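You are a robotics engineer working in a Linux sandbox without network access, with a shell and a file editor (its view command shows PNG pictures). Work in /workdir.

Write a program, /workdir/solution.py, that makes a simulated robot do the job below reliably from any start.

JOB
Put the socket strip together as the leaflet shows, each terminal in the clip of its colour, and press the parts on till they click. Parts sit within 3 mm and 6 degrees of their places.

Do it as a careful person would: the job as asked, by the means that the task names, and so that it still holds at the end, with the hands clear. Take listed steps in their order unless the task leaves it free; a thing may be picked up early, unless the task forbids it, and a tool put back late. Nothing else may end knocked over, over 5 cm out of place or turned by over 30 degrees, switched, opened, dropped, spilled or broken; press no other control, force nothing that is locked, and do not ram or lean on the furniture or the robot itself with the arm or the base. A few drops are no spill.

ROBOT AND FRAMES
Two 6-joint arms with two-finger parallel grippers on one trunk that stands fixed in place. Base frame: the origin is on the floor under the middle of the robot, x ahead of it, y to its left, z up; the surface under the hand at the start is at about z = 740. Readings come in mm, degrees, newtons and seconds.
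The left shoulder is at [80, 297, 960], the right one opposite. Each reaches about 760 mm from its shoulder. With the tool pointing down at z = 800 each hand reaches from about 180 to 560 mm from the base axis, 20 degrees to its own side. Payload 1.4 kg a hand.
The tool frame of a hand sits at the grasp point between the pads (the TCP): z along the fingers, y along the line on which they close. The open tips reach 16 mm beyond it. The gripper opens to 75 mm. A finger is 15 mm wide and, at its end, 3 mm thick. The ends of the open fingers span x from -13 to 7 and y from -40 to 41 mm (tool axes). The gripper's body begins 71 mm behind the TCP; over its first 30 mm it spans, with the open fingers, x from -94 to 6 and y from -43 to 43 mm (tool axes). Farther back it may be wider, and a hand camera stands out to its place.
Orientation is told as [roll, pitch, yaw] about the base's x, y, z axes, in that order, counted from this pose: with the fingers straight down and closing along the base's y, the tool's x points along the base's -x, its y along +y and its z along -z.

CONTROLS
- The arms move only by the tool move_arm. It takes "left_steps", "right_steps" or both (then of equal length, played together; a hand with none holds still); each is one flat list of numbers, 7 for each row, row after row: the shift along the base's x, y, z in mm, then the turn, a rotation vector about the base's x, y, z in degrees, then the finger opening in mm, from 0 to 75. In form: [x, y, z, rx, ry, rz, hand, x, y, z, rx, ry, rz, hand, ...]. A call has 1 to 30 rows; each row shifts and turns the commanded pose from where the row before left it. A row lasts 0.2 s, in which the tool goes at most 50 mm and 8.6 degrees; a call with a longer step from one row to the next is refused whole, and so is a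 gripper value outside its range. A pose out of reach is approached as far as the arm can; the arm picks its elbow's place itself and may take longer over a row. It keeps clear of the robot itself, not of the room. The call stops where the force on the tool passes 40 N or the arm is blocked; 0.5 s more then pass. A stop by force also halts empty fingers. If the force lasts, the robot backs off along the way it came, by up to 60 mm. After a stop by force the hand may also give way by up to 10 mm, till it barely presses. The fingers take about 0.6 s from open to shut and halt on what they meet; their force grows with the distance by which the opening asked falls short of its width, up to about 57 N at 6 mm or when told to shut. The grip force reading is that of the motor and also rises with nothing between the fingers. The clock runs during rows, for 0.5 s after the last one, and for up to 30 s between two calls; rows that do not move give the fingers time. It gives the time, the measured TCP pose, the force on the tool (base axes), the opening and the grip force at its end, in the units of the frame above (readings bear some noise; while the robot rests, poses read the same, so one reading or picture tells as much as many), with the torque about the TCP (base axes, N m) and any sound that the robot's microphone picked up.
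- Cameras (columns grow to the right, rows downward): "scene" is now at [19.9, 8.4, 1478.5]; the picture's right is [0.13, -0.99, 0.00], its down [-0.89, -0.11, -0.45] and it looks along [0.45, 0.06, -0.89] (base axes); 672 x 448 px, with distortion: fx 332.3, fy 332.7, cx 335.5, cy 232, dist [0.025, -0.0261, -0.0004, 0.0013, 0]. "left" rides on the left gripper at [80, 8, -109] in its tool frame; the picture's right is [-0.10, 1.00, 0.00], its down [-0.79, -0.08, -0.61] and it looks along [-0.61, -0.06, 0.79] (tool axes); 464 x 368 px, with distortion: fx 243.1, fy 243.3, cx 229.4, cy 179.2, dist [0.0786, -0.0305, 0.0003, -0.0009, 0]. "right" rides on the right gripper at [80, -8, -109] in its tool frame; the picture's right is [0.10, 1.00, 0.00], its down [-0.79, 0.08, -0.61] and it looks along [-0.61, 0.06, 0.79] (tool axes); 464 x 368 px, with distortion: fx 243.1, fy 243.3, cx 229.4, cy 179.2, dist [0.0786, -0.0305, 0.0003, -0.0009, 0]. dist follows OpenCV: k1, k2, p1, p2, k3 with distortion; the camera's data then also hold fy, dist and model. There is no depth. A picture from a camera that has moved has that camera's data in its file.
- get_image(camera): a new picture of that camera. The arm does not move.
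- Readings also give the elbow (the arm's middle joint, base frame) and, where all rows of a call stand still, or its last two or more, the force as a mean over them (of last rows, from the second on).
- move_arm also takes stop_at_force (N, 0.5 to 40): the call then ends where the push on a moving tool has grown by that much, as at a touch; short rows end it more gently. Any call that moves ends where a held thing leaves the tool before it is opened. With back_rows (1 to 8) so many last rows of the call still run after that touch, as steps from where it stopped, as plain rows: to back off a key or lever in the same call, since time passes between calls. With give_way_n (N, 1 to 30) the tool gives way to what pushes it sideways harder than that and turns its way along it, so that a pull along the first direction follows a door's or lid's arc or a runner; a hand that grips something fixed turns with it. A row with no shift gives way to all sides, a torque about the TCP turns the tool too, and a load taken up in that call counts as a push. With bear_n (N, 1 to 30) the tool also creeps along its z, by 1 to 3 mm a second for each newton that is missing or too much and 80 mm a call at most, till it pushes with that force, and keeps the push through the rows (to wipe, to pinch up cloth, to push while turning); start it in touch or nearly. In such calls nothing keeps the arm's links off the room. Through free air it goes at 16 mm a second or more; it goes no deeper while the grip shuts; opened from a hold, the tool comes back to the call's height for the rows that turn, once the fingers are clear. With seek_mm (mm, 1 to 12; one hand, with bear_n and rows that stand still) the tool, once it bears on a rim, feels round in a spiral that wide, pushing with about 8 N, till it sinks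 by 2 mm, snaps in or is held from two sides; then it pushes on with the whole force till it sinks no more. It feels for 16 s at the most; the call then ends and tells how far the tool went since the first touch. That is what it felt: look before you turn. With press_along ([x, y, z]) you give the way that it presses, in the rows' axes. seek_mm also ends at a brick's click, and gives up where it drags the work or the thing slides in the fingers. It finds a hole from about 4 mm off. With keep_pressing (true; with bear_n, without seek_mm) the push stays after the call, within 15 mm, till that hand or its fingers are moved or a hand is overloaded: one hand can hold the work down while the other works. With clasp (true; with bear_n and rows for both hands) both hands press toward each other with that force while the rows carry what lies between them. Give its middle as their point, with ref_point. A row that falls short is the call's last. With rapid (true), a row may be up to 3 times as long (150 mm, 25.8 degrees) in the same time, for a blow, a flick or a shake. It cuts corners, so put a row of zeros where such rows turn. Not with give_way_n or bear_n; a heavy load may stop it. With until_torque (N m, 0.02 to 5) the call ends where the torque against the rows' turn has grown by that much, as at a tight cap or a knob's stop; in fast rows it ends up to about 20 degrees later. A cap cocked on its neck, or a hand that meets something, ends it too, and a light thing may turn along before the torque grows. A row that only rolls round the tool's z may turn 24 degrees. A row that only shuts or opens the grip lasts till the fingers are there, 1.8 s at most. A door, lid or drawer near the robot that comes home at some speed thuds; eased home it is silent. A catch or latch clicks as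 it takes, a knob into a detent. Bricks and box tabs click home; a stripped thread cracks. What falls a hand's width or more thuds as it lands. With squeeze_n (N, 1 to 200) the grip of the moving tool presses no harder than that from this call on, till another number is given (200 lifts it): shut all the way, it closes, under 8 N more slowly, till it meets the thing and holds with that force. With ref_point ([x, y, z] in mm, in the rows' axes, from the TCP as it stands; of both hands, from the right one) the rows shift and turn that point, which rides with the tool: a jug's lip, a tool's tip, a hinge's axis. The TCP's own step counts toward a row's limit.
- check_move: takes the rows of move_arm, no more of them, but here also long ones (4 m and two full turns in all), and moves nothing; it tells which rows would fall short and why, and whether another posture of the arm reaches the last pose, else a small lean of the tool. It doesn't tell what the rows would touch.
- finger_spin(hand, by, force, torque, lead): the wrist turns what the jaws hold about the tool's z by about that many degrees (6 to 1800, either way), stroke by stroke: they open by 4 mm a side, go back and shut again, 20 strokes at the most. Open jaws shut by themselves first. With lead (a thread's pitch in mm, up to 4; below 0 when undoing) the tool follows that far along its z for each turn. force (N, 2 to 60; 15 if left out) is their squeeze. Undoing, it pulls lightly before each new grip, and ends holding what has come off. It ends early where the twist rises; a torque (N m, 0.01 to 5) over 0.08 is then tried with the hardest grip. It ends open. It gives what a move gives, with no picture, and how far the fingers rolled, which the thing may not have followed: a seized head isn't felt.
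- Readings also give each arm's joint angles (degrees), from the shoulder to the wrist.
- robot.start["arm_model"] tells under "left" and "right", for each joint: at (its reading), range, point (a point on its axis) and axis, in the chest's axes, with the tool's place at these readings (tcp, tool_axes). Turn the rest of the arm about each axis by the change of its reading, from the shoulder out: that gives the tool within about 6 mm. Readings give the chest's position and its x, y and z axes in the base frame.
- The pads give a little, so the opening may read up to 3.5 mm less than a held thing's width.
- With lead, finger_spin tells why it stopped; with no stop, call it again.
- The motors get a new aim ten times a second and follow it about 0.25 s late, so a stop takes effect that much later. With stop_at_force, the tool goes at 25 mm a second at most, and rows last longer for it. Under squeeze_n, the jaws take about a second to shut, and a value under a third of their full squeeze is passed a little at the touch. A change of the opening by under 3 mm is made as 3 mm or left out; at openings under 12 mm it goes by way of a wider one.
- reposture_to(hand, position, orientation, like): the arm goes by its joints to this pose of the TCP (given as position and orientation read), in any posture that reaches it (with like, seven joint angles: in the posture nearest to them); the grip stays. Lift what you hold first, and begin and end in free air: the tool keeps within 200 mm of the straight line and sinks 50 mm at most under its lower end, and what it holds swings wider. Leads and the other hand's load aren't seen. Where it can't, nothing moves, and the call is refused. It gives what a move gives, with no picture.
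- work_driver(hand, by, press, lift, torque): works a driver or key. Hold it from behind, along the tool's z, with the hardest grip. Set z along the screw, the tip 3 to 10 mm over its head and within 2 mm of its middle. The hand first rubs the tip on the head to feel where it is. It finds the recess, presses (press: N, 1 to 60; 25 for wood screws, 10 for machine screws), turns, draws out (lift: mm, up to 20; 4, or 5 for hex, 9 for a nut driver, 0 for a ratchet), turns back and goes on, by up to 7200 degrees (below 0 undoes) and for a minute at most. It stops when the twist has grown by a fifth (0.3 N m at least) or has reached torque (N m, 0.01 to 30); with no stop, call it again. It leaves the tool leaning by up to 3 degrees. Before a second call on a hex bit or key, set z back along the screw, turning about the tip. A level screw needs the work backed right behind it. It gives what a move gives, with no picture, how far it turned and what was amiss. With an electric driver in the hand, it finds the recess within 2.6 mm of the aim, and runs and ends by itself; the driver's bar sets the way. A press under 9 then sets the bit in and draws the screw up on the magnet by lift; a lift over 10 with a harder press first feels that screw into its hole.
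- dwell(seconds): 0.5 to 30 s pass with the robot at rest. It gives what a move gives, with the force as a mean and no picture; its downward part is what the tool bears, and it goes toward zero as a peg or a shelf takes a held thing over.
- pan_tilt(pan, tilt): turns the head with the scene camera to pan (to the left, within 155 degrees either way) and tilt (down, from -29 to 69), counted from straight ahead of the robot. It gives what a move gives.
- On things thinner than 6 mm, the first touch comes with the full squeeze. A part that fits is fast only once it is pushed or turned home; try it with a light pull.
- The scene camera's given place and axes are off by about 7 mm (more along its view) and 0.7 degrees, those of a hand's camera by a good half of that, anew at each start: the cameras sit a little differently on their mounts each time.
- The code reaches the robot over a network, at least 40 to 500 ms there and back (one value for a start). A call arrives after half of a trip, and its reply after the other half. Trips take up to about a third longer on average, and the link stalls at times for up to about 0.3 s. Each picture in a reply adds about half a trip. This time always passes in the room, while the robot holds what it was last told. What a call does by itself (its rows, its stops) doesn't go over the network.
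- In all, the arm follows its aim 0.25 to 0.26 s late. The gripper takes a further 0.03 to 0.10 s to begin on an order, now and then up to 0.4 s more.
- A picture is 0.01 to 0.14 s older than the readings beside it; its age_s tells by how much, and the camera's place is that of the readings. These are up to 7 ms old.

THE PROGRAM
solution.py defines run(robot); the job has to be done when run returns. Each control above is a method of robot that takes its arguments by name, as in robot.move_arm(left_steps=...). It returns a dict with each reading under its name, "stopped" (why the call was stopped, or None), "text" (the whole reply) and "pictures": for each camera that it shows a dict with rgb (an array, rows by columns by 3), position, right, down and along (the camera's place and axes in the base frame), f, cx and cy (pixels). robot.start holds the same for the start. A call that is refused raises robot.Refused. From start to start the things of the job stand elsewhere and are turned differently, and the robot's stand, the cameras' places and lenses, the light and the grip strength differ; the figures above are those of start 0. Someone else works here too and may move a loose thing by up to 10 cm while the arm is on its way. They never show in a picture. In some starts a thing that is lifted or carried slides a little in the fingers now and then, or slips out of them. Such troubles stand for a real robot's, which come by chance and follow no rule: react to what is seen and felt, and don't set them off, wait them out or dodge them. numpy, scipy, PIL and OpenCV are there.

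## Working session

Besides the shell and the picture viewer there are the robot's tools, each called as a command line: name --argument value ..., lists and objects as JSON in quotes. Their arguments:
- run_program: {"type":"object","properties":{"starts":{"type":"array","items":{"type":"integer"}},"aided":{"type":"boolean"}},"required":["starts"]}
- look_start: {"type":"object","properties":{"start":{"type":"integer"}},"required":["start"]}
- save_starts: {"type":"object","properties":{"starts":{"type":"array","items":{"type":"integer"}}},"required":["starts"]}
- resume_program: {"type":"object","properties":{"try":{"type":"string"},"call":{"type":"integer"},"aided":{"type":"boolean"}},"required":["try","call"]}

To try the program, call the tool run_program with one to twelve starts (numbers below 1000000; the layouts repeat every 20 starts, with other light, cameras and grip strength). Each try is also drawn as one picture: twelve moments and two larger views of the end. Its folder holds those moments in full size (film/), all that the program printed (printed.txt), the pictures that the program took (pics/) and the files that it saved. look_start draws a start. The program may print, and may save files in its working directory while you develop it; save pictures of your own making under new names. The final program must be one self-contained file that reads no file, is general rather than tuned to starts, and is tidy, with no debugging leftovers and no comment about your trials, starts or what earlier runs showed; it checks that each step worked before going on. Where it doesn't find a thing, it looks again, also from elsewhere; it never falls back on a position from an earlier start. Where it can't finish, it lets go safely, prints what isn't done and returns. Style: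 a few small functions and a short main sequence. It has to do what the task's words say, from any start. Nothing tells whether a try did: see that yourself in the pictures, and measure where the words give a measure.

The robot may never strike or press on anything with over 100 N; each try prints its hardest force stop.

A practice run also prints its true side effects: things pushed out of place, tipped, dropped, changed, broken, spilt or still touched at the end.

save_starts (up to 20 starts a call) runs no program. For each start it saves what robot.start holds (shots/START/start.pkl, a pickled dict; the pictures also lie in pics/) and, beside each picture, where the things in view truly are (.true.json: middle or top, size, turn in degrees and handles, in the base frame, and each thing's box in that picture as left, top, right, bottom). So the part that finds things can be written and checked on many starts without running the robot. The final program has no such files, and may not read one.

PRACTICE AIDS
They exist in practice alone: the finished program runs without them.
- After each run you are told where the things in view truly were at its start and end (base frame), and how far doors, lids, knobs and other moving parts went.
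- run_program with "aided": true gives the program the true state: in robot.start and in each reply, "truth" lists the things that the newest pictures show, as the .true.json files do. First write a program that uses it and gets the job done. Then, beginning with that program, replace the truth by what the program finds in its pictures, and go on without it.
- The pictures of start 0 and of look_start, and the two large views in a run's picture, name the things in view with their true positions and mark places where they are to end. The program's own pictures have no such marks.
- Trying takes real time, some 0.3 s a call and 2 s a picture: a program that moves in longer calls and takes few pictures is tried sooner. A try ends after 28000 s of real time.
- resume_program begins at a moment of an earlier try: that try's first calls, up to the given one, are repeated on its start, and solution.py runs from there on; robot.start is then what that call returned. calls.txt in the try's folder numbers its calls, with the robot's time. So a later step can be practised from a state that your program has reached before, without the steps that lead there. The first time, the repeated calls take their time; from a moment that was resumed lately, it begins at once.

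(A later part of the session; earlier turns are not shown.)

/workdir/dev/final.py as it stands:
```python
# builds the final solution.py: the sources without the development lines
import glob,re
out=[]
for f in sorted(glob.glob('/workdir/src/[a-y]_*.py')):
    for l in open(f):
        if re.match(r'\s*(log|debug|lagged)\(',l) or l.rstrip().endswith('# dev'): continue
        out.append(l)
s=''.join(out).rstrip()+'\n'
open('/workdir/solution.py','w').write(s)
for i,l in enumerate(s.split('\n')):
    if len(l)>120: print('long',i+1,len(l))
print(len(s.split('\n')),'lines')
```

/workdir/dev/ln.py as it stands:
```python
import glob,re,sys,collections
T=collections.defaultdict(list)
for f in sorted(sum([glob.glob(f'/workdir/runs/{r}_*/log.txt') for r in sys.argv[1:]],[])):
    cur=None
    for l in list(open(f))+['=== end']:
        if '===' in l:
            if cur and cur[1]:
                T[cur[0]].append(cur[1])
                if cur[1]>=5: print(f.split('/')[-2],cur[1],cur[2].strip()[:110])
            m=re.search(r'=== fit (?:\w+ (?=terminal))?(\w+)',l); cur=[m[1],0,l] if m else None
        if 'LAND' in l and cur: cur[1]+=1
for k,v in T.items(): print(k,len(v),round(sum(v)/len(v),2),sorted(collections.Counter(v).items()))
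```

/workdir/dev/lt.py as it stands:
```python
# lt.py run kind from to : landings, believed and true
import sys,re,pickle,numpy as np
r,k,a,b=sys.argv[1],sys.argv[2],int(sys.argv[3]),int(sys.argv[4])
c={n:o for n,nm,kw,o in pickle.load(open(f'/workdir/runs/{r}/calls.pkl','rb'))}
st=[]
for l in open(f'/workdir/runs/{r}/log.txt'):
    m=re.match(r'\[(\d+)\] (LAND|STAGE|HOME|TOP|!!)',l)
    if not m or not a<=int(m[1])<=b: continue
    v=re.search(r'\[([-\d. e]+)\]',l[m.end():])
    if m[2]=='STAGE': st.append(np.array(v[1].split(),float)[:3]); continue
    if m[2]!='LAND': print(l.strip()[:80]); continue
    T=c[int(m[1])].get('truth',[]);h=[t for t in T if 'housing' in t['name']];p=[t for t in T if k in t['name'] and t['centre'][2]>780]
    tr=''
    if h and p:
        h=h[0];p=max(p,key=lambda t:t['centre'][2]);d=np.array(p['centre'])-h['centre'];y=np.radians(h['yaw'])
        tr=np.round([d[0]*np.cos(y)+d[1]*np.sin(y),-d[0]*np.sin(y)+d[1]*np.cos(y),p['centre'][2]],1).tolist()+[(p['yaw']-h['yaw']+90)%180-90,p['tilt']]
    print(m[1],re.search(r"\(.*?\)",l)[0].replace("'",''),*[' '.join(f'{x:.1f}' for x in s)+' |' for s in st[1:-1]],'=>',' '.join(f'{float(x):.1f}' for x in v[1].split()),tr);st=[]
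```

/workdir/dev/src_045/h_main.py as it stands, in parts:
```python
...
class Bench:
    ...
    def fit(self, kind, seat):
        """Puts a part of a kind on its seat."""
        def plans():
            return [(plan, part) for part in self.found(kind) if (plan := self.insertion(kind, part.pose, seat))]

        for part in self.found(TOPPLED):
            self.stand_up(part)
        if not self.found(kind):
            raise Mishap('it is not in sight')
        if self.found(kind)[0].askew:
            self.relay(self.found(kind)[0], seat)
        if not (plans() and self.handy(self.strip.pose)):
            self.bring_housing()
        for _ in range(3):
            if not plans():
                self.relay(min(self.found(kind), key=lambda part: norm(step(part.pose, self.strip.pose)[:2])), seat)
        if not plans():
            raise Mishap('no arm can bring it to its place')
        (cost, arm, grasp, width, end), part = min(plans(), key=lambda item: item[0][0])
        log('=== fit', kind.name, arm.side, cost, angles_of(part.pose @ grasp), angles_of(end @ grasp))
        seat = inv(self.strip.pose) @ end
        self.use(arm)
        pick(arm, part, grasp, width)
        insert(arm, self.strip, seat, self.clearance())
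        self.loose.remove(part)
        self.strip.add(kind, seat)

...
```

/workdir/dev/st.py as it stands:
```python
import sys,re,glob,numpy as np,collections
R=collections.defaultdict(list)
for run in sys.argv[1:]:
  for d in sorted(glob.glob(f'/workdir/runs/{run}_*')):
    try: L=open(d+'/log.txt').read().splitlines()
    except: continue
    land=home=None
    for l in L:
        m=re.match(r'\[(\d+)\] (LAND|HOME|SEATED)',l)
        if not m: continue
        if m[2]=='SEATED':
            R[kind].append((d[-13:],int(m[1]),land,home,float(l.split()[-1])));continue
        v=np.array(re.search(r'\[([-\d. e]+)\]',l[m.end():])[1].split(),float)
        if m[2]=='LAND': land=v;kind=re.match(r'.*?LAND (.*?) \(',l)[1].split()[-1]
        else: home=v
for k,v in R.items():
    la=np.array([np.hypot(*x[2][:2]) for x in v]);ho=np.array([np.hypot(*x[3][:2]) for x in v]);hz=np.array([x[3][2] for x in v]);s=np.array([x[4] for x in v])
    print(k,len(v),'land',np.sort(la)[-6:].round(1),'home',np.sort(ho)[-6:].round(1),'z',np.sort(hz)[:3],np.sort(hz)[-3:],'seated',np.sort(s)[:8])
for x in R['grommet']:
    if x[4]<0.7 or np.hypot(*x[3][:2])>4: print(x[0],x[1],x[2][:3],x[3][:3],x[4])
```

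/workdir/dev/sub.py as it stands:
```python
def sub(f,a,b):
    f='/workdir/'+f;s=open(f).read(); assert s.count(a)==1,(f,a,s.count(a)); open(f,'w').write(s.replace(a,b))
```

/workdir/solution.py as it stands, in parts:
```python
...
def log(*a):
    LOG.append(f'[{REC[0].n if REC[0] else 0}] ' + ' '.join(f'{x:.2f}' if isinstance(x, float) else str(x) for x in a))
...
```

run_program --starts '[303,312,313,314,315,316,317,318,319,300,301,302]' --aided true

```text
start 303: the program ran to its end; ended at 736 s after 435 calls; force stops 0; side effects: none; picture: runs/046_start303/film.png
truly, at the start (base frame, mm): socket housing middle [503.0, 50.0, 759.0], turned -59.0 degrees; cable grommet middle [478.0, 371.0, 756.0], turned -88.0 degrees; brown terminal middle [413.0, 253.0, 752.0], turned -88.0 degrees; green terminal middle [407.0, 393.0, 752.0], turned -88.0 degrees; blue terminal middle [410.0, 323.0, 752.0], turned -88.0 degrees; carrier frame middle [585.0, 331.0, 751.0], turned -88.0 degrees; socket module middle [478.0, -164.0, 759.0], turned -99.0 degrees; socket module middle [453.0, -322.0, 759.0], turned -99.0 degrees; switch module middle [465.0, -243.0, 757.0], turned -99.0 degrees; switch rocker middle [393.0, -191.0, 750.0], turned -99.0 degrees; switch rocker middle [380.0, -270.0, 750.0], turned -99.0 degrees; cover frame middle [559.0, -258.0, 750.0], turned -99.0 degrees; green terminal tray middle [510.0, 327.0, 746.0], turned -88.0 degrees; green module tray middle [485.0, -247.0, 746.0], turned -99.0 degrees
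truly, at the end (base frame, mm): socket housing middle [402.0, 3.0, 759.0], turned -91.0 degrees; cable grommet middle [401.0, -90.0, 766.0], turned -91.0 degrees; brown terminal middle [403.0, 53.0, 753.0], turned -90.0 degrees; green terminal middle [402.0, 3.0, 753.0], turned -92.0 degrees; blue terminal middle [402.0, -47.0, 753.0], turned -92.0 degrees; carrier frame middle [402.0, 3.0, 779.0], turned -91.0 degrees; socket module middle [402.0, -51.0, 785.0], turned -90.0 degrees; socket module middle [403.0, 57.0, 785.0], turned -90.0 degrees; switch module middle [402.0, 3.0, 784.0], turned -91.0 degrees; switch rocker middle [402.0, -9.0, 797.0], turned -91.0 degrees; switch rocker middle [402.0, 15.0, 797.0], turned -91.0 degrees; cover frame middle [402.0, 3.0, 792.0], turned -91.0 degrees; green terminal tray middle [510.0, 327.0, 746.0], turned -88.0 degrees; green module tray middle [485.0, -247.0, 746.0], turned -99.0 degrees; spray rose middle [640.0, -555.0, 754.0], turned -90.0 degrees
the socket strip is together

start 312: the program ran to its end; ended at 1034 s after 559 calls; force stops 0; side effects: none; picture: runs/046_start312/film.png
truly, at the start (base frame, mm): socket housing middle [471.0, 168.0, 759.0], turned -122.0 degrees; cable grommet middle [457.0, 508.0, 756.0], turned -99.0 degrees; cable grommet middle [443.0, 419.0, 756.0], turned -99.0 degrees; brown terminal middle [370.0, 405.0, 752.0], turned -99.0 degrees; green terminal middle [391.0, 543.0, 752.0], turned -99.0 degrees; blue terminal middle [381.0, 474.0, 752.0], turned -99.0 degrees; carrier frame middle [554.0, 448.0, 751.0], turned -99.0 degrees; socket module middle [476.0, -28.0, 759.0], turned -100.0 degrees; socket module middle [447.0, -185.0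, 759.0], turned -100.0 degrees; switch module middle [461.0, -107.0, 757.0], turned -100.0 degrees; switch rocker middle [390.0, -53.0, 750.0], turned -100.0 degrees; switch rocker middle [375.0, -132.0, 750.0], turned -100.0 degrees; cover frame middle [555.0, -124.0, 750.0], turned -100.0 degrees; green module tray middle [481.0, -110.0, 746.0], turned -100.0 degrees; green terminal tray middle [480.0, 459.0, 746.0], turned -99.0 degrees
truly, at the end (base frame, mm): socket housing middle [408.0, 160.0, 759.0], turned -89.0 degrees; cable grommet middle [411.0, 66.0, 766.0], turned -89.0 degrees; carrier frame middle [408.0, 160.0, 779.0], turned 91.0 degrees; socket module middle [407.0, 214.0, 785.0], turned -88.0 degrees; socket module middle [409.0, 106.0, 785.0], turned -89.0 degrees; switch module middle [408.0, 160.0, 784.0], turned -89.0 degrees; switch rocker middle [408.0, 172.0, 797.0], turned -89.0 degrees; switch rocker middle [408.0, 148.0, 797.0], turned -90.0 degrees; cover frame middle [408.0, 160.0, 792.0], turned -89.0 degrees; green terminal tray middle [480.0, 459.0, 746.0], turned -99.0 degrees; spray rose middle [640.0, -455.0, 754.0], turned -90.0 degrees; swirl ring middle [640.0, -530.0, 754.0], turned -90.0 degrees; new cartridge middle [635.0, -610.0, 764.0], turned -90.0 degrees
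the socket strip is together

start 313: the program ran to its end; ended at 897 s after 450 calls; force stops 0; side effects: none; picture: runs/046_start313/film.png
truly, at the start (base frame, mm): socket housing middle [366.0, 173.0, 759.0], turned -127.0 degrees; cable grommet middle [378.0, 517.0, 756.0], turned -89.0 degrees; cable grommet middle [379.0, 427.0, 756.0], turned -89.0 degrees; brown terminal middle [310.0, 401.0, 752.0], turned -89.0 degrees; green terminal middle [307.0, 541.0, 752.0], turned -89.0 degrees; blue terminal middle [309.0, 471.0, 752.0], turned -89.0 degrees; carrier frame middle [484.0, 473.0, 751.0], turned -89.0 degrees; socket module middle [391.0, -68.0, 759.0], turned -89.0 degrees; socket module middle [394.0, -228.0, 759.0], turned -89.0 degrees; switch module middle [393.0, -148.0, 757.0], turned -89.0 degrees; switch rocker middle [312.0, -110.0, 750.0], turned -89.0 degrees; switch rocker middle [313.0, -190.0, 750.0], turned -89.0 degrees; cover frame middle [488.0, -147.0, 750.0], turned -89.0 degrees; green module tray middle [413.0, -148.0, 746.0], turned -89.0 degrees; green terminal tray middle [409.0, 472.0, 746.0], turned -89.0 degrees; socket leaflet middle [680.0, 160.0, 873.0], turned -90.0 degrees
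truly, at the end (base frame, mm): socket housing middle [375.0, 84.0, 759.0], turned -90.0 degrees; carrier frame middle [375.0, 84.0, 779.0], turned 90.0 degrees; socket module middle [374.0, 138.0, 785.0], turned -89.0 degrees; socket module middle [375.0, 30.0, 785.0], turned -90.0 degrees; switch module middle [375.0, 84.0, 784.0], turned -90.0 degrees; switch rocker middle [375.0, 96.0, 797.0], turned -88.0 degrees; switch rocker middle [375.0, 72.0, 797.0], turned -91.0 degrees; cover frame middle [375.0, 84.0, 792.0], turned -90.0 degrees; green terminal tray middle [409.0, 472.0, 746.0], turned -89.0 degrees; spray rose middle [540.0, -455.0, 754.0], turned -90.0 degrees; swirl ring middle [540.0, -530.0, 754.0], turned -90.0 degrees; new cartridge middle [535.0, -610.0, 764.0], turned -90.0 degrees; white parts tray middle [600.0, -530.0, 746.0], turned -90.0 degrees; green module tray middle [413.0, -148.0, 746.0], turned -89.0 degrees
switch: the switch is not where it was
the socket strip is together

start 314: the program ran to its end; ended at 731 s after 403 calls; force stops 0; side effects: none; picture: runs/046_start314/film.png
truly, at the start (base frame, mm): socket housing middle [360.0, 55.0, 759.0], turned -93.0 degrees; cable grommet middle [381.0, 377.0, 756.0], turned -89.0 degrees; cable grommet middle [383.0, 287.0, 756.0], turned -89.0 degrees; brown terminal middle [314.0, 261.0, 752.0], turned -89.0 degrees; green terminal middle [311.0, 401.0, 752.0], turned -89.0 degrees; blue terminal middle [312.0, 331.0, 752.0], turned -89.0 degrees; carrier frame middle [487.0, 334.0, 751.0], turned -89.0 degrees; socket module middle [362.0, -115.0, 759.0], turned -92.0 degrees; socket module middle [356.0, -275.0, 759.0], turned -92.0 degrees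; switch module middle [359.0, -195.0, 757.0], turned -92.0 degrees; switch rocker middle [281.0, -152.0, 750.0], turned -92.0 degrees; switch rocker middle [278.0, -231.0, 750.0], turned -92.0 degrees; cover frame middle [454.0, -198.0, 750.0], turned -92.0 degrees; green module tray middle [379.0, -195.0, 746.0], turned -92.0 degrees; green terminal tray middle [412.0, 333.0, 746.0], turned -89.0 degrees; socket leaflet middle [680.0, 60.0, 873.0], turned -90.0 degrees
truly, at the end (base frame, mm): socket housing middle [381.0, 44.0, 759.0], turned -92.0 degrees; cable grommet middle [378.0, -49.0, 766.0], turned -92.0 degrees; brown terminal middle [383.0, 94.0, 753.0], turned -92.0 degrees; green terminal middle [381.0, 44.0, 753.0], turned -93.0 degrees; blue terminal middle [379.0, -6.0, 753.0], turned -93.0 degrees; carrier frame middle [381.0, 44.0, 779.0], turned -92.0 degrees; socket module middle [379.0, -10.0, 785.0], turned -92.0 degrees; socket module middle [383.0, 98.0, 785.0], turned -92.0 degrees; switch module middle [381.0, 44.0, 784.0], turned -92.0 degrees; switch rocker middle [382.0, 56.0, 797.0], turned -93.0 degrees; switch rocker middle [381.0, 32.0, 797.0], turned -93.0 degrees; cover frame middle [381.0, 44.0, 792.0], turned -92.0 degrees; green terminal tray middle [412.0, 333.0, 746.0], turned -89.0 degrees; spray rose middle [540.0, -555.0, 754.0], turned -90.0 degrees; green module tray middle [379.0, -195.0, 746.0], turned -92.0 degrees; swirl ring middle [540.0, -630.0, 754.0], turned -90.0 degrees
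the socket strip is together

start 315: the program ran to its end; ended at 756 s after 444 calls; force stops 0; side effects: none; picture: runs/046_start315/film.png
truly, at the start (base frame, mm): socket housing middle [472.0, 41.0, 759.0], turned -61.0 degrees; cable grommet middle [447.0, 388.0, 756.0], turned -88.0 degrees; cable grommet middle [450.0, 298.0, 756.0], turned -88.0 degrees; brown terminal middle [382.0, 270.0, 752.0], turned -88.0 degrees; green terminal middle [376.0, 410.0, 752.0], turned -88.0 degrees; blue terminal middle [379.0, 340.0, 752.0], turned -88.0 degrees; carrier frame middle [562.0, 340.0, 751.0], turned 79.0 degrees; socket module middle [457.0, -148.0, 759.0], turned -87.0 degrees; socket module middle [466.0, -308.0, 759.0], turned -87.0 degrees; switch module middle [462.0, -228.0, 757.0], turned -87.0 degrees; switch rocker middle [380.0, -192.0, 750.0], turned -87.0 degrees; switch rocker middle [384.0, -272.0, 750.0], turned -87.0 degrees; cover frame middle [556.0, -223.0, 750.0], turned -87.0 degrees; green module tray middle [482.0, -227.0, 746.0], turned -87.0 degrees; green terminal tray middle [479.0, 345.0, 746.0], turned -88.0 degrees
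truly, at the end (base frame, mm): socket housing middle [401.0, -2.0, 759.0], turned -88.0 degrees; cable grommet middle [405.0, -96.0, 766.0], turned -88.0 degrees; brown terminal middle [399.0, 48.0, 753.0], turned -87.0 degrees; green terminal middle [401.0, -2.0, 753.0], turned 92.0 degrees; blue terminal middle [403.0, -52.0, 753.0], turned -89.0 degrees; carrier frame middle [401.0, -2.0, 779.0], turned -88.0 degrees; socket module middle [403.0, -56.0, 785.0], turned -88.0 degrees; socket module middle [398.0, 52.0, 785.0], turned -87.0 degrees; switch module middle [401.0, -2.0, 784.0], turned -88.0 degrees; switch rocker middle [400.0, 10.0, 797.0], turned -88.0 degrees; switch rocker middle [401.0, -14.0, 797.0], turned -90.0 degrees; cover frame middle [401.0, -2.0, 792.0], turned -88.0 degrees; green terminal tray middle [479.0, 344.0, 746.0], turned -88.0 degrees; green module tray middle [482.0, -227.0, 746.0], turned -87.0 degrees
socket: the socket is not where it was
the socket strip is together

start 316: the program ran to its end; ended at 746 s after 434 calls; force stops 0; side effects: none; picture: runs/046_start316/film.png
truly, at the start (base frame, mm): socket housing middle [372.0, 61.0, 759.0], turned -96.0 degrees; cable grommet middle [343.0, 363.0, 756.0], turned -85.0 degrees; cable grommet middle [350.0, 273.0, 756.0], turned -85.0 degrees; brown terminal middle [283.0, 242.0, 752.0], turned -85.0 degrees; green terminal middle [271.0, 381.0, 752.0], turned -85.0 degrees; blue terminal middle [277.0, 312.0, 752.0], turned -85.0 degrees; carrier frame middle [451.0, 327.0, 751.0], turned -85.0 degrees; socket module middle [388.0, -132.0, 759.0], turned -93.0 degrees; socket module middle [380.0, -291.0, 759.0], turned -93.0 degrees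; switch module middle [384.0, -212.0, 757.0], turned -93.0 degrees; switch rocker middle [306.0, -167.0, 750.0], turned -93.0 degrees; switch rocker middle [302.0, -247.0, 750.0], turned -93.0 degrees; cover frame middle [479.0, -217.0, 750.0], turned -93.0 degrees; green terminal tray middle [376.0, 320.0, 746.0], turned -85.0 degrees; green module tray middle [404.0, -213.0, 746.0], turned -93.0 degrees; socket leaflet middle [680.0, 45.0, 873.0], turned -90.0 degrees
truly, at the end (base frame, mm): socket housing middle [396.0, 51.0, 759.0], turned -95.0 degrees; cable grommet middle [389.0, -43.0, 766.0], turned -95.0 degrees; brown terminal middle [401.0, 101.0, 753.0], turned -95.0 degrees; green terminal middle [396.0, 51.0, 753.0], turned 84.0 degrees; blue terminal middle [392.0, 1.0, 753.0], turned -96.0 degrees; carrier frame middle [396.0, 51.0, 779.0], turned -95.0 degrees; socket module middle [392.0, -3.0, 785.0], turned -95.0 degrees; socket module middle [401.0, 105.0, 785.0], turned -95.0 degrees; switch module middle [396.0, 51.0, 784.0], turned -95.0 degrees; switch rocker middle [397.0, 63.0, 797.0], turned -95.0 degrees; switch rocker middle [395.0, 39.0, 797.0], turned -97.0 degrees; cover frame middle [396.0, 51.0, 792.0], turned -95.0 degrees; green terminal tray middle [376.0, 320.0, 746.0], turned -85.0 degrees; spray rose middle [540.0, -555.0, 754.0], turned -90.0 degrees; green module tray middle [404.0, -213.0, 746.0], turned -93.0 degrees; swirl ring middle [540.0, -630.0, 754.0], turned -90.0 degrees
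the socket strip is together

start 317: the program ran to its end; ended at 901 s after 475 calls; force stops 0; side effects: none; picture: runs/046_start317/film.png
truly, at the start (base frame, mm): socket housing middle [412.0, 53.0, 759.0], turned -74.0 degrees; cable grommet middle [402.0, 392.0, 756.0], turned -100.0 degrees; cable grommet middle [387.0, 303.0, 756.0], turned -100.0 degrees; brown terminal middle [314.0, 290.0, 752.0], turned -100.0 degrees; green terminal middle [338.0, 428.0, 752.0], turned -100.0 degrees; blue terminal middle [326.0, 359.0, 752.0], turned -100.0 degrees; carrier frame middle [498.0, 330.0, 751.0], turned -100.0 degrees; socket module middle [437.0, -133.0, 759.0], turned -95.0 degrees; socket module middle [422.0, -293.0, 759.0], turned -95.0 degrees; switch module middle [429.0, -213.0, 757.0], turned -95.0 degrees; switch rocker middle [353.0, -166.0, 750.0], turned -95.0 degrees; switch rocker middle [346.0, -245.0, 750.0], turned -95.0 degrees; cover frame middle [524.0, -222.0, 750.0], turned -95.0 degrees; green module tray middle [449.0, -215.0, 746.0], turned -95.0 degrees; green terminal tray middle [424.0, 342.0, 746.0], turned -100.0 degrees; socket leaflet middle [730.0, 163.0, 873.0], turned -92.0 degrees
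truly, at the end (base frame, mm): socket housing middle [431.0, 56.0, 759.0], turned -71.0 degrees; cable grommet middle [461.0, -33.0, 766.0], turned -71.0 degrees; cable grommet middle [401.0, 145.0, 766.0], turned -71.0 degrees; brown terminal middle [415.0, 104.0, 753.0], turned -70.0 degrees; green terminal middle [431.0, 56.0, 753.0], turned 108.0 degrees; blue terminal middle [447.0, 9.0, 753.0], turned 108.0 degrees; carrier frame middle [431.0, 56.0, 779.0], turned -71.0 degrees; socket module middle [448.0, 5.0, 785.0], turned -72.0 degrees; socket module middle [414.0, 107.0, 785.0], turned -72.0 degrees; switch module middle [431.0, 56.0, 784.0], turned -71.0 degrees; switch rocker middle [435.0, 45.0, 797.0], turned -72.0 degrees; switch rocker middle [427.0, 68.0, 797.0], turned -72.0 degrees; cover frame middle [431.0, 56.0, 792.0], turned -71.0 degrees; green terminal tray middle [424.0, 342.0, 746.0], turned -100.0 degrees; green module tray middle [449.0, -215.0, 746.0], turned -95.0 degrees; spray rose middle [590.0, -555.0, 754.0], turned -90.0 degrees
the socket strip is together

start 318: the program ran to its end; ended at 919 s after 449 calls; force stops 0; side effects: none; picture: runs/046_start318/film.png
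truly, at the start (base frame, mm): socket housing middle [493.0, 108.0, 759.0], turned -98.0 degrees; cable grommet middle [469.0, 471.0, 756.0], turned -89.0 degrees; cable grommet middle [471.0, 381.0, 756.0], turned -89.0 degrees; brown terminal middle [402.0, 354.0, 752.0], turned -89.0 degrees; green terminal middle [398.0, 494.0, 752.0], turned -89.0 degrees; blue terminal middle [400.0, 424.0, 752.0], turned -89.0 degrees; carrier frame middle [575.0, 429.0, 751.0], turned -89.0 degrees; socket module middle [456.0, -73.0, 759.0], turned -89.0 degrees; socket module middle [457.0, -233.0, 759.0], turned -89.0 degrees; switch module middle [456.0, -153.0, 757.0], turned -89.0 degrees; switch rocker middle [376.0, -114.0, 750.0], turned -89.0 degrees; switch rocker middle [377.0, -194.0, 750.0], turned -89.0 degrees; cover frame middle [551.0, -152.0, 750.0], turned -89.0 degrees; green terminal tray middle [500.0, 427.0, 746.0], turned -89.0 degrees; green module tray middle [476.0, -153.0, 746.0], turned -89.0 degrees; spray rose middle [640.0, -505.0, 754.0], turned -90.0 degrees
truly, at the end (base frame, mm): socket housing middle [398.0, 74.0, 759.0], turned -87.0 degrees; cable grommet middle [403.0, -19.0, 766.0], turned -87.0 degrees; brown terminal middle [396.0, 124.0, 753.0], turned -86.0 degrees; green terminal middle [398.0, 74.0, 753.0], turned 92.0 degrees; blue terminal middle [401.0, 24.0, 753.0], turned 91.0 degrees; carrier frame middle [398.0, 74.0, 779.0], turned 93.0 degrees; socket module middle [401.0, 20.0, 785.0], turned -88.0 degrees; socket module middle [396.0, 128.0, 785.0], turned -87.0 degrees; switch module middle [398.0, 74.0, 784.0], turned -87.0 degrees; switch rocker middle [398.0, 86.0, 797.0], turned -88.0 degrees; switch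 rocker middle [399.0, 62.0, 797.0], turned -88.0 degrees; cover frame middle [398.0, 74.0, 792.0], turned -88.0 degrees; green terminal tray middle [500.0, 427.0, 746.0], turned -89.0 degrees
the socket strip is together

start 319: the program ran to its end; ended at 906 s after 512 calls; force stops 0; side effects: none; picture: runs/046_start319/film.png
truly, at the start (base frame, mm): socket housing middle [436.0, 167.0, 759.0], turned -114.0 degrees; cable grommet middle [396.0, 521.0, 756.0], turned -93.0 degrees; cable grommet middle [391.0, 431.0, 756.0], turned -93.0 degrees; brown terminal middle [319.0, 411.0, 752.0], turned -93.0 degrees; green terminal middle [327.0, 550.0, 752.0], turned -93.0 degrees; blue terminal middle [323.0, 480.0, 752.0], turned -93.0 degrees; carrier frame middle [498.0, 470.0, 751.0], turned -93.0 degrees; socket module middle [415.0, -59.0, 759.0], turned -96.0 degrees; socket module middle [399.0, -218.0, 759.0], turned -96.0 degrees; switch module middle [407.0, -138.0, 757.0], turned -96.0 degrees; switch rocker middle [332.0, -90.0, 750.0], turned -96.0 degrees; switch rocker middle [323.0, -170.0, 750.0], turned -96.0 degrees; cover frame middle [501.0, -148.0, 750.0], turned -96.0 degrees; green module tray middle [427.0, -140.0, 746.0], turned -96.0 degrees; green terminal tray middle [423.0, 475.0, 746.0], turned -93.0 degrees; socket leaflet middle [728.0, 188.0, 873.0], turned -87.0 degrees
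truly, at the end (base frame, mm): socket housing middle [383.0, 98.0, 759.0], turned -92.0 degrees; cable grommet middle [380.0, 4.0, 766.0], turned -92.0 degrees; carrier frame middle [383.0, 98.0, 779.0], turned 88.0 degrees; socket module middle [385.0, 152.0, 785.0], turned -92.0 degrees; socket module middle [381.0, 44.0, 785.0], turned -92.0 degrees; switch module middle [383.0, 98.0, 784.0], turned -92.0 degrees; switch rocker middle [383.0, 110.0, 797.0], turned -93.0 degrees; switch rocker middle [382.0, 86.0, 797.0], turned -93.0 degrees; cover frame middle [383.0, 98.0, 792.0], turned -92.0 degrees; green terminal tray middle [423.0, 475.0, 746.0], turned -93.0 degrees; spray rose middle [590.0, -455.0, 754.0], turned -90.0 degrees; swirl ring middle [590.0, -530.0, 754.0], turned -90.0 degrees; new cartridge middle [585.0, -610.0, 764.0], turned -90.0 degrees; green module tray middle [427.0, -140.0, 746.0], turned -96.0 degrees
the socket strip is together

start 300: the program ran to its end; ended at 869 s after 458 calls; force stops 0; side effects: none; picture: runs/046_start300/film.png
truly, at the start (base frame, mm): socket housing middle [400.0, 121.0, 759.0], turned -65.0 degrees; cable grommet middle [358.0, 449.0, 756.0], turned -80.0 degrees; cable grommet middle [374.0, 360.0, 756.0], turned -80.0 degrees; brown terminal middle [309.0, 323.0, 752.0], turned -80.0 degrees; green terminal middle [285.0, 461.0, 752.0], turned -80.0 degrees; blue terminal middle [297.0, 392.0, 752.0], turned -80.0 degrees; carrier frame middle [469.0, 423.0, 751.0], turned -80.0 degrees; socket module middle [376.0, -86.0, 759.0], turned -93.0 degrees; socket module middle [367.0, -245.0, 759.0], turned -93.0 degrees; switch module middle [371.0, -166.0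, 757.0], turned -93.0 degrees; switch rocker middle [294.0, -121.0, 750.0], turned -93.0 degrees; switch rocker middle [289.0, -201.0, 750.0], turned -93.0 degrees; cover frame middle [466.0, -171.0, 750.0], turned -93.0 degrees; green terminal tray middle [395.0, 410.0, 746.0], turned -80.0 degrees; spray rose middle [540.0, -505.0, 754.0], turned -90.0 degrees; green module tray middle [391.0, -167.0, 746.0], turned -93.0 degrees
truly, at the end (base frame, mm): socket housing middle [394.0, 70.0, 759.0], turned -92.0 degrees; cable grommet middle [391.0, -24.0, 766.0], turned -92.0 degrees; carrier frame middle [394.0, 70.0, 779.0], turned -92.0 degrees; socket module middle [396.0, 124.0, 785.0], turned -92.0 degrees; socket module middle [392.0, 16.0, 785.0], turned -92.0 degrees; switch module middle [394.0, 70.0, 784.0], turned -92.0 degrees; switch rocker middle [394.0, 82.0, 797.0], turned -92.0 degrees; switch rocker middle [393.0, 58.0, 797.0], turned -93.0 degrees; cover frame middle [394.0, 70.0, 792.0], turned -92.0 degrees; green terminal tray middle [395.0, 410.0, 746.0], turned -80.0 degrees; spray rose middle [540.0, -505.0, 754.0], turned -90.0 degrees; swirl ring middle [540.0, -580.0, 754.0], turned -90.0 degrees; green module tray middle [391.0, -167.0, 746.0], turned -93.0 degrees; new cartridge middle [535.0, -660.0, 764.0], turned -90.0 degrees; white parts tray middle [600.0, -580.0, 746.0], turned -90.0 degrees
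the socket strip is together

start 301: the program ran to its end; ended at 761 s after 444 calls; force stops 0; side effects: none; picture: runs/046_start301/film.png
truly, at the start (base frame, mm): socket housing middle [428.0, 191.0, 759.0], turned -81.0 degrees; cable grommet middle [402.0, 503.0, 756.0], turned -81.0 degrees; cable grommet middle [416.0, 414.0, 756.0], turned -81.0 degrees; brown terminal middle [351.0, 378.0, 752.0], turned -81.0 degrees; green terminal middle [329.0, 516.0, 752.0], turned -81.0 degrees; blue terminal middle [340.0, 447.0, 752.0], turned -81.0 degrees; carrier frame middle [513.0, 475.0, 751.0], turned -81.0 degrees; socket module middle [414.0, -25.0, 759.0], turned -84.0 degrees; socket module middle [431.0, -184.0, 759.0], turned -84.0 degrees; switch module middle [423.0, -105.0, 757.0], turned -84.0 degrees; switch rocker middle [339.0, -74.0, 750.0], turned -84.0 degrees; switch rocker middle [348.0, -153.0, 750.0], turned -84.0 degrees; cover frame middle [517.0, -94.0, 750.0], turned -84.0 degrees; green module tray middle [443.0, -103.0, 746.0], turned -84.0 degrees; green terminal tray middle [439.0, 463.0, 746.0], turned -81.0 degrees
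truly, at the end (base frame, mm): socket housing middle [389.0, 127.0, 759.0], turned -90.0 degrees; cable grommet middle [388.0, 34.0, 766.0], turned -90.0 degrees; carrier frame middle [389.0, 127.0, 779.0], turned -90.0 degrees; socket module middle [389.0, 181.0, 785.0], turned -90.0 degrees; socket module middle [388.0, 73.0, 785.0], turned -91.0 degrees; switch module middle [389.0, 127.0, 784.0], turned -90.0 degrees; switch rocker middle [389.0, 139.0, 797.0], turned -91.0 degrees; switch rocker middle [388.0, 115.0, 797.0], turned -91.0 degrees; cover frame middle [389.0, 127.0, 792.0], turned -90.0 degrees; green terminal tray middle [439.0, 463.0, 746.0], turned -81.0 degrees; spray rose middle [590.0, -455.0, 754.0], turned -90.0 degrees; swirl ring middle [590.0, -530.0, 754.0], turned -90.0 degrees; new cartridge middle [585.0, -610.0, 764.0], turned -90.0 degrees; white parts tray middle [650.0, -530.0, 746.0], turned -90.0 degrees
the socket strip is together

start 302: the program ran to its end; ended at 846 s after 435 calls; force stops 0; side effects: none; picture: runs/046_start302/film.png
truly, at the start (base frame, mm): socket housing middle [464.0, 19.0, 759.0], turned -86.0 degrees; cable grommet middle [459.0, 340.0, 756.0], turned -101.0 degrees; cable grommet middle [442.0, 252.0, 756.0], turned -101.0 degrees; brown terminal middle [368.0, 241.0, 752.0], turned -101.0 degrees; green terminal middle [396.0, 378.0, 752.0], turned -101.0 degrees; blue terminal middle [382.0, 309.0, 752.0], turned -101.0 degrees; carrier frame middle [556.0, 286.0, 751.0], turned 58.0 degrees; socket module middle [474.0, -188.0, 759.0], turned -93.0 degrees; socket module middle [466.0, -348.0, 759.0], turned -93.0 degrees; switch module middle [470.0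, -268.0, 757.0], turned -93.0 degrees; switch rocker middle [392.0, -224.0, 750.0], turned -93.0 degrees; switch rocker middle [388.0, -304.0, 750.0], turned -93.0 degrees; cover frame middle [549.0, -263.0, 750.0], turned 92.0 degrees; green module tray middle [490.0, -269.0, 746.0], turned -93.0 degrees; green terminal tray middle [480.0, 290.0, 746.0], turned -101.0 degrees
truly, at the end (base frame, mm): socket housing middle [384.0, -12.0, 759.0], turned -92.0 degrees; cable grommet middle [381.0, -106.0, 766.0], turned -92.0 degrees; brown terminal middle [385.0, 38.0, 753.0], turned -91.0 degrees; green terminal middle [384.0, -12.0, 753.0], turned 88.0 degrees; blue terminal middle [382.0, -62.0, 753.0], turned -93.0 degrees; carrier frame middle [384.0, -12.0, 779.0], turned -92.0 degrees; socket module middle [385.0, 42.0, 785.0], turned -92.0 degrees; socket module middle [382.0, -66.0, 785.0], turned -92.0 degrees; switch module middle [384.0, -12.0, 784.0], turned -92.0 degrees; switch rocker middle [383.0, -24.0, 797.0], turned -93.0 degrees; switch rocker middle [384.0, 0.0, 797.0], turned -92.0 degrees; cover frame middle [384.0, -12.0, 792.0], turned 88.0 degrees; green terminal tray middle [480.0, 290.0, 746.0], turned -101.0 degrees; green module tray middle [490.0, -269.0, 746.0], turned -93.0 degrees
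the socket strip is together
```

```bash
cd /workdir; python dev/hd.py 046 | cut -c1-220; python dev/ln.py 046 | cut -c1-200; python dev/st.py 046
```

```text
046_start300 {'snap': 10} seated 12 worst [0.9 0.  2. ] [] Fmax 23
046_start301 {'snap': 10} seated 12 worst [1.1 0.  1. ] [] Fmax 26
046_start302 {'snap': 10} seated 12 worst [0.9 0.  1. ] [] Fmax 26
046_start303 {'snap': 10} seated 12 worst [0.9 0.  1. ] [] Fmax 23
046_start312 {'snap': 10} seated 12 worst [1.5 0.  2. ] [] Fmax 25
046_start313 {'snap': 10} seated 12 worst [1. 0. 2.] [] Fmax 22
046_start314 {'snap': 10} seated 12 worst [0.9 0.  1. ] [] Fmax 27
046_start315 {'snap': 10} seated 12 worst [1.1 0.  2. ] [] Fmax 27
046_start316 {'snap': 10} seated 12 worst [1.4 0.  2. ] [] Fmax 22
046_start317 {'snap': 11, 'pop': 1} seated 12 worst [0.8 0.  1. ] [] Fmax 23
046_start318 {'snap': 10} seated 12 worst [1.1 0.  2. ] [] Fmax 22
046_start319 {'snap': 10} seated 12 worst [0.7 0.  1. ] [] Fmax 26
046_start312 12 [409] === fit cover right 8.48 [ -0. -25.  78.] [  0. -25.  88.]
terminal 36 1.17 [(1, 32), (2, 3), (4, 1)]
grommet 24 1.33 [(1, 19), (2, 2), (3, 3)]
carrier 12 1.0 [(1, 12)]
socket 24 1.17 [(1, 21), (2, 2), (3, 1)]
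switch 12 1.17 [(1, 11), (3, 1)]
rocker 24 1.71 [(1, 13), (2, 6), (3, 4), (4, 1)]
cover 12 2.33 [(1, 7), (2, 3), (3, 1), (12, 1)]
terminal 36 land [1.5 1.6 1.7 1.8 1.8 2.3] home [1.5 1.6 1.7 1.7 1.8 2.5] z [-1.65 -1.59 -1.48] [0.38 0.39 0.47] seated [0.78 0.85 0.87 0.87 0.88 0.88 0.88 0.88]
grommet 24 land [2.3 2.5 2.6 2.6 2.7 3.1] home [2.1 2.2 2.2 2.3 2.4 2.8] z [-0.42 -0.18  0.53] [1.68 2.05 2.1 ] seated [0.6  0.6  0.74 0.75 0.78 0.78 0.79 0.79]
carrier 12 land [0.5 0.6 0.7 0.8 1.  1.5] home [0.1 0.2 0.2 0.2 0.4 0.4] z [-1.03 -0.72 -0.64] [-0.29 -0.13 -0.02] seated [0.7  0.71 0.71 0.73 0.75 0.76 0.79 0.81]
socket 24 land [0.9 1.1 1.1 1.1 1.2 1.8] home [1.  1.1 1.2 1.5 4.3 5.3] z [-0.99 -0.8  -0.65] [0.37 0.91 1.9 ] seated [0.87 0.9  0.93 0.94 0.95 0.95 0.95 0.96]
switch 12 land [0.6 0.7 0.8 0.8 1.4 1.4] home [0.5 0.9 1.2 1.2 1.3 1.4] z [-0.18 -0.13  0.08] [0.86 1.22 3.21] seated [0.67 0.69 0.74 0.75 0.76 0.77 0.79 0.8 ]
rocker 24 land [0.8 1.  1.  1.1 1.2 1.5] home [0.9 1.  1.1 1.1 1.2 2. ] z [-1.38 -1.11 -1.03] [0.83 0.94 0.97] seated [0.66 0.67 0.67 0.69 0.72 0.73 0.74 0.74]
cover 12 land [1.4 1.8 2.1 2.1 2.9 3.6] home [2.  2.1 2.4 3.4 4.5 5. ] z [-3.52 -2.99 -2.  ] [-0.24  0.75  1.19] seated [0.89 0.94 0.94 0.95 0.95 0.96 0.96 0.96]
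/046_start303 184 [ 0.48 -2.47 14.24] [ 0.47 -1.96  1.67] 0.6
/046_start315 194 [-0.44 -2.22 12.92] [ 0.47 -2.12  1.59] 0.6
```

```bash
cd /workdir && grep -B8 -A22 "pop" runs/046_start317/log.txt | grep -v "fit [0-9]" | grep -v STAGE | cut -c1-170
```

```text
[244] LAND socket ('01d1', -1, -1, 2.0) [-1.21  0.15  8.09 -0.26 -0.09 -1.12] [-7.7, -7.0, -1.5]
[245] DOWN [-1.48 -0.14  0.65 -0.26  0.26 -1.08] [1.1, 2.1, 3.4]
[246] BEAR 10 [1.0, 1.6, 11.6] False
[247] BEAR 15 [-1.7, -1.4, 16.8] False
[248] !! snap None
[248] BEAR 20 [0.1, 0.2, 20.3] True
[250] !! pop None
[251] HOME [-0.85 -0.16  1.9  -0.56 -0.07 -0.74]
[256] BEAR 10 [2.0, 2.5, 12.9] False
[257] BEAR 15 [-0.4, -1.3, 16.0] False
[258] !! snap None
[258] BEAR 20 [-1.3, -0.5, 21.4] True
[260] TOP True
[263] SEATED 0.96
[263] checkpoint 7
[263] === fit socket right 3.55 [  0. -15.  90.] [  0.   -15.   106.41]
[270] grasp err [-2.25 -2.05 -3.92 -0.21  0.51 -0.24]
[272] grasp err [-1.04 -1.31 -1.21 -0.04  0.14 -0.32]
```

```bash
cd /workdir && python dev/lt.py 046_start312 cover 409 560 | cut -c1-220
```

```text
428 (00d1.5, -1, 1, 4.1) -5.0 -4.0 1.4 | 0.7 -2.8 0.8 | 1.2 -1.7 0.8 | 5.2 2.6 1.3 | => -0.7 -0.8 17.1 0.4 0.6 -0.5 [-1.0, -2.0, 809.0, 0.0, 1]
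438 (00d0.5, -1, 1, 2.9) -4.2 -4.5 0.9 | 1.0 -2.3 0.5 | 1.8 -0.9 0.7 | 3.8 2.9 -1.8 | => -0.6 1.1 13.9 0.6 0.8 -0.3 [-0.0, 1.0, 806.0, 0.0, 1]
448 (01d1, -1, -1, 0.2) -4.4 -4.5 2.1 | 0.3 -6.0 2.1 | 0.3 -4.2 4.8 | 5.1 1.9 5.2 | => -5.2 -1.8 17.6 0.4 0.6 -0.1 [-5.0, -2.1, 810.0, 0.0, 1]
458 (00d2, -1, 1, 3.9) -4.1 -5.2 1.2 | -0.8 -4.5 1.5 | 1.3 -1.3 1.5 | 3.2 0.8 1.8 | => -0.3 -2.1 17.5 0.5 0.5 -0.2 [-0.0, -3.0, 809.0, 0.0, 1]
468 (10d1.5, 1, 1, 1.3) -4.8 -7.4 2.2 | -4.4 -6.6 4.6 | -1.3 -2.6 2.5 | 1.0 0.6 -0.8 | => 0.7 0.9 14.5 0.1 0.1 -0.0 [0.0, 1.0, 807.0, 0.0, 0]
478 (00d0.5, -1, 1, 1.1) -4.9 -4.6 1.0 | 1.0 -3.5 0.7 | 1.2 -1.8 0.5 | 4.5 2.2 1.4 | => -3.4 0.3 14.5 0.6 0.7 0.4 [-0.0, -1.0, 809.0, -1.0, 2]
488 (00d1, -1, 1, 2.7) -3.5 -4.7 0.6 | 1.6 -4.3 0.2 | 1.8 -1.4 0.5 | 5.8 2.8 1.2 | => -1.8 -0.8 15.9 0.4 0.5 0.5 [-1.0, -1.0, 809.0, 0.0, 2]
498 (01d2, -1, -1, 3.0) -3.3 -4.3 1.6 | 2.8 -9.0 2.0 | 2.4 -1.6 3.8 | 3.1 -0.0 1.9 | => 0.7 -0.3 14.4 0.5 -0.4 0.8 [-0.0, -1.0, 806.0, 0.0, 1]
508 (00d1.5, -1, 1, 2.5) -3.8 -6.8 -0.3 | 0.7 -3.7 -0.1 | 1.6 -1.7 0.0 | 3.5 2.1 -3.1 | => -1.1 1.8 12.4 0.3 0.5 0.5 [0.0, 1.0, 806.0, -1.0, 2]
[513] !! None stopped in row 5 (right hand): the arm was blocked; the commanded 
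[513] !! resync [ 0.13 12.32  5.34  9.54  4.84 -0.29]
[516] HOME [-6.63  0.3   7.97 -0.24  4.96  0.74]
526 (10d0.5, 1, 1, 0.5) -1.0 -4.8 1.7 | -0.6 -4.3 2.8 | -0.8 -2.9 1.6 | 0.8 0.3 -1.9 | => 1.0 0.9 14.8 0.0 -0.3 -0.1 [0.0, 1.0, 807.0, 0.0, 0]
536 (00d1, -1, 1, 4.2) -5.8 -6.5 -0.7 | -1.0 -3.3 -0.4 | 1.1 -0.9 -0.4 | 5.2 3.0 0.5 | => -1.7 -2.0 15.8 0.6 0.4 0.1 [-0.1, -2.0, 809.0, -1.0, 2]
546 (00d2, -1, 1, 0.0) -4.2 -4.8 -1.1 | 1.2 -1.7 -1.7 | 0.9 -1.2 -1.4 | 4.2 3.1 -4.0 | => -3.0 2.0 10.5 0.2 0.1 -0.0 [0.0, 0.0, 804.0, 0.0, 2]
[550] !! snap None
[553] HOME [-0.67  0.78 -0.77 -0.26 -1.46 -0.48]
```

```bash
cd /workdir && cp -r src dev/src_046 && python dev/final.py && python - <<'E'
import ast,re,collections
s=open('/workdir/solution.py').read()
t=ast.parse(s)
names=collections.Counter(n.id for n in ast.walk(t) if isinstance(n,ast.Name) and isinstance(n.ctx,ast.Load))
attrs=collections.Counter(n.attr for n in ast.walk(t) if isinstance(n,ast.Attribute) and isinstance(n.ctx,ast.Load))
for n in ast.walk(t):
    if isinstance(n,(ast.FunctionDef,ast.ClassDef)) and not names[n.name] and not attrs[n.name] and n.name not in('__init__','run'): print('unused def',n.name)
    if isinstance(n,ast.Attribute) and isinstance(n.ctx,ast.Store) and not attrs[n.attr]: print('unused attr',n.attr)
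for n in t.body:
    if isinstance(n,ast.Assign):
        for x in ast.walk(n):
            if isinstance(x,ast.Name) and isinstance(x.ctx,ast.Store) and not names[x.id]: print('unused const',x.id)
for f in ast.walk(t):
    if isinstance(f,ast.FunctionDef):
        st={x.id for x in ast.walk(f) if isinstance(x,ast.Name) and isinstance(x.ctx,ast.Store)}|{a.arg for a in f.args.args}
        ld={x.id for x in ast.walk(f) if isinstance(x,ast.Name) and isinstance(x.ctx,ast.Load)}
        u=st-ld-{'_','self'}
        if u: print('unused local',f.name,u)
        if f.end_lineno-f.lineno>26: print('long fn',f.name,f.end_lineno-f.lineno)
import builtins
defined={n.name for n in ast.walk(t) if isinstance(n,(ast.FunctionDef,ast.ClassDef))}|{x.id for x in ast.walk(t) if isinstance(x,ast.Name) and isinstance(x.ctx,ast.Store)}|{a.arg for a in ast.walk(t) if isinstance(a,ast.arg)}|{(a.asname or a.name) for a in ast.walk(t) if isinstance(a,ast.alias)}|set(dir(builtins))|{h.name for h in ast.walk(t) if isinstance(h,ast.ExceptHandler)}
print('undefined',set(names)-defined)
print(re.findall(r'.*(?:open\(|truth|pickle|log\(|debug).*',s))
E
```

```text
1166 lines
unused local fit {'cost'}
undefined set()
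['    logs = np.log(np.maximum(rgb, 0) + 25, dtype=np.float32)']
```

```bash
cd /workdir && python - <<'E'
exec(open('dev/sub.py').read())
sub('src/h_main.py',"(cost, arm, grasp, width, end), part = min","(_, arm, grasp, width, end), part = min")
sub('src/h_main.py',"log('=== fit', kind.name, arm.side, cost, angles_of","log('=== fit', kind.name, arm.side, 0, angles_of")
E
python dev/final.py && python -c "import solution" && cp solution.py dev/final_047.py && md5sum solution.py
```

```text
1166 lines
a7cbba833ac3e4015df9d010b17fa025  solution.py
```

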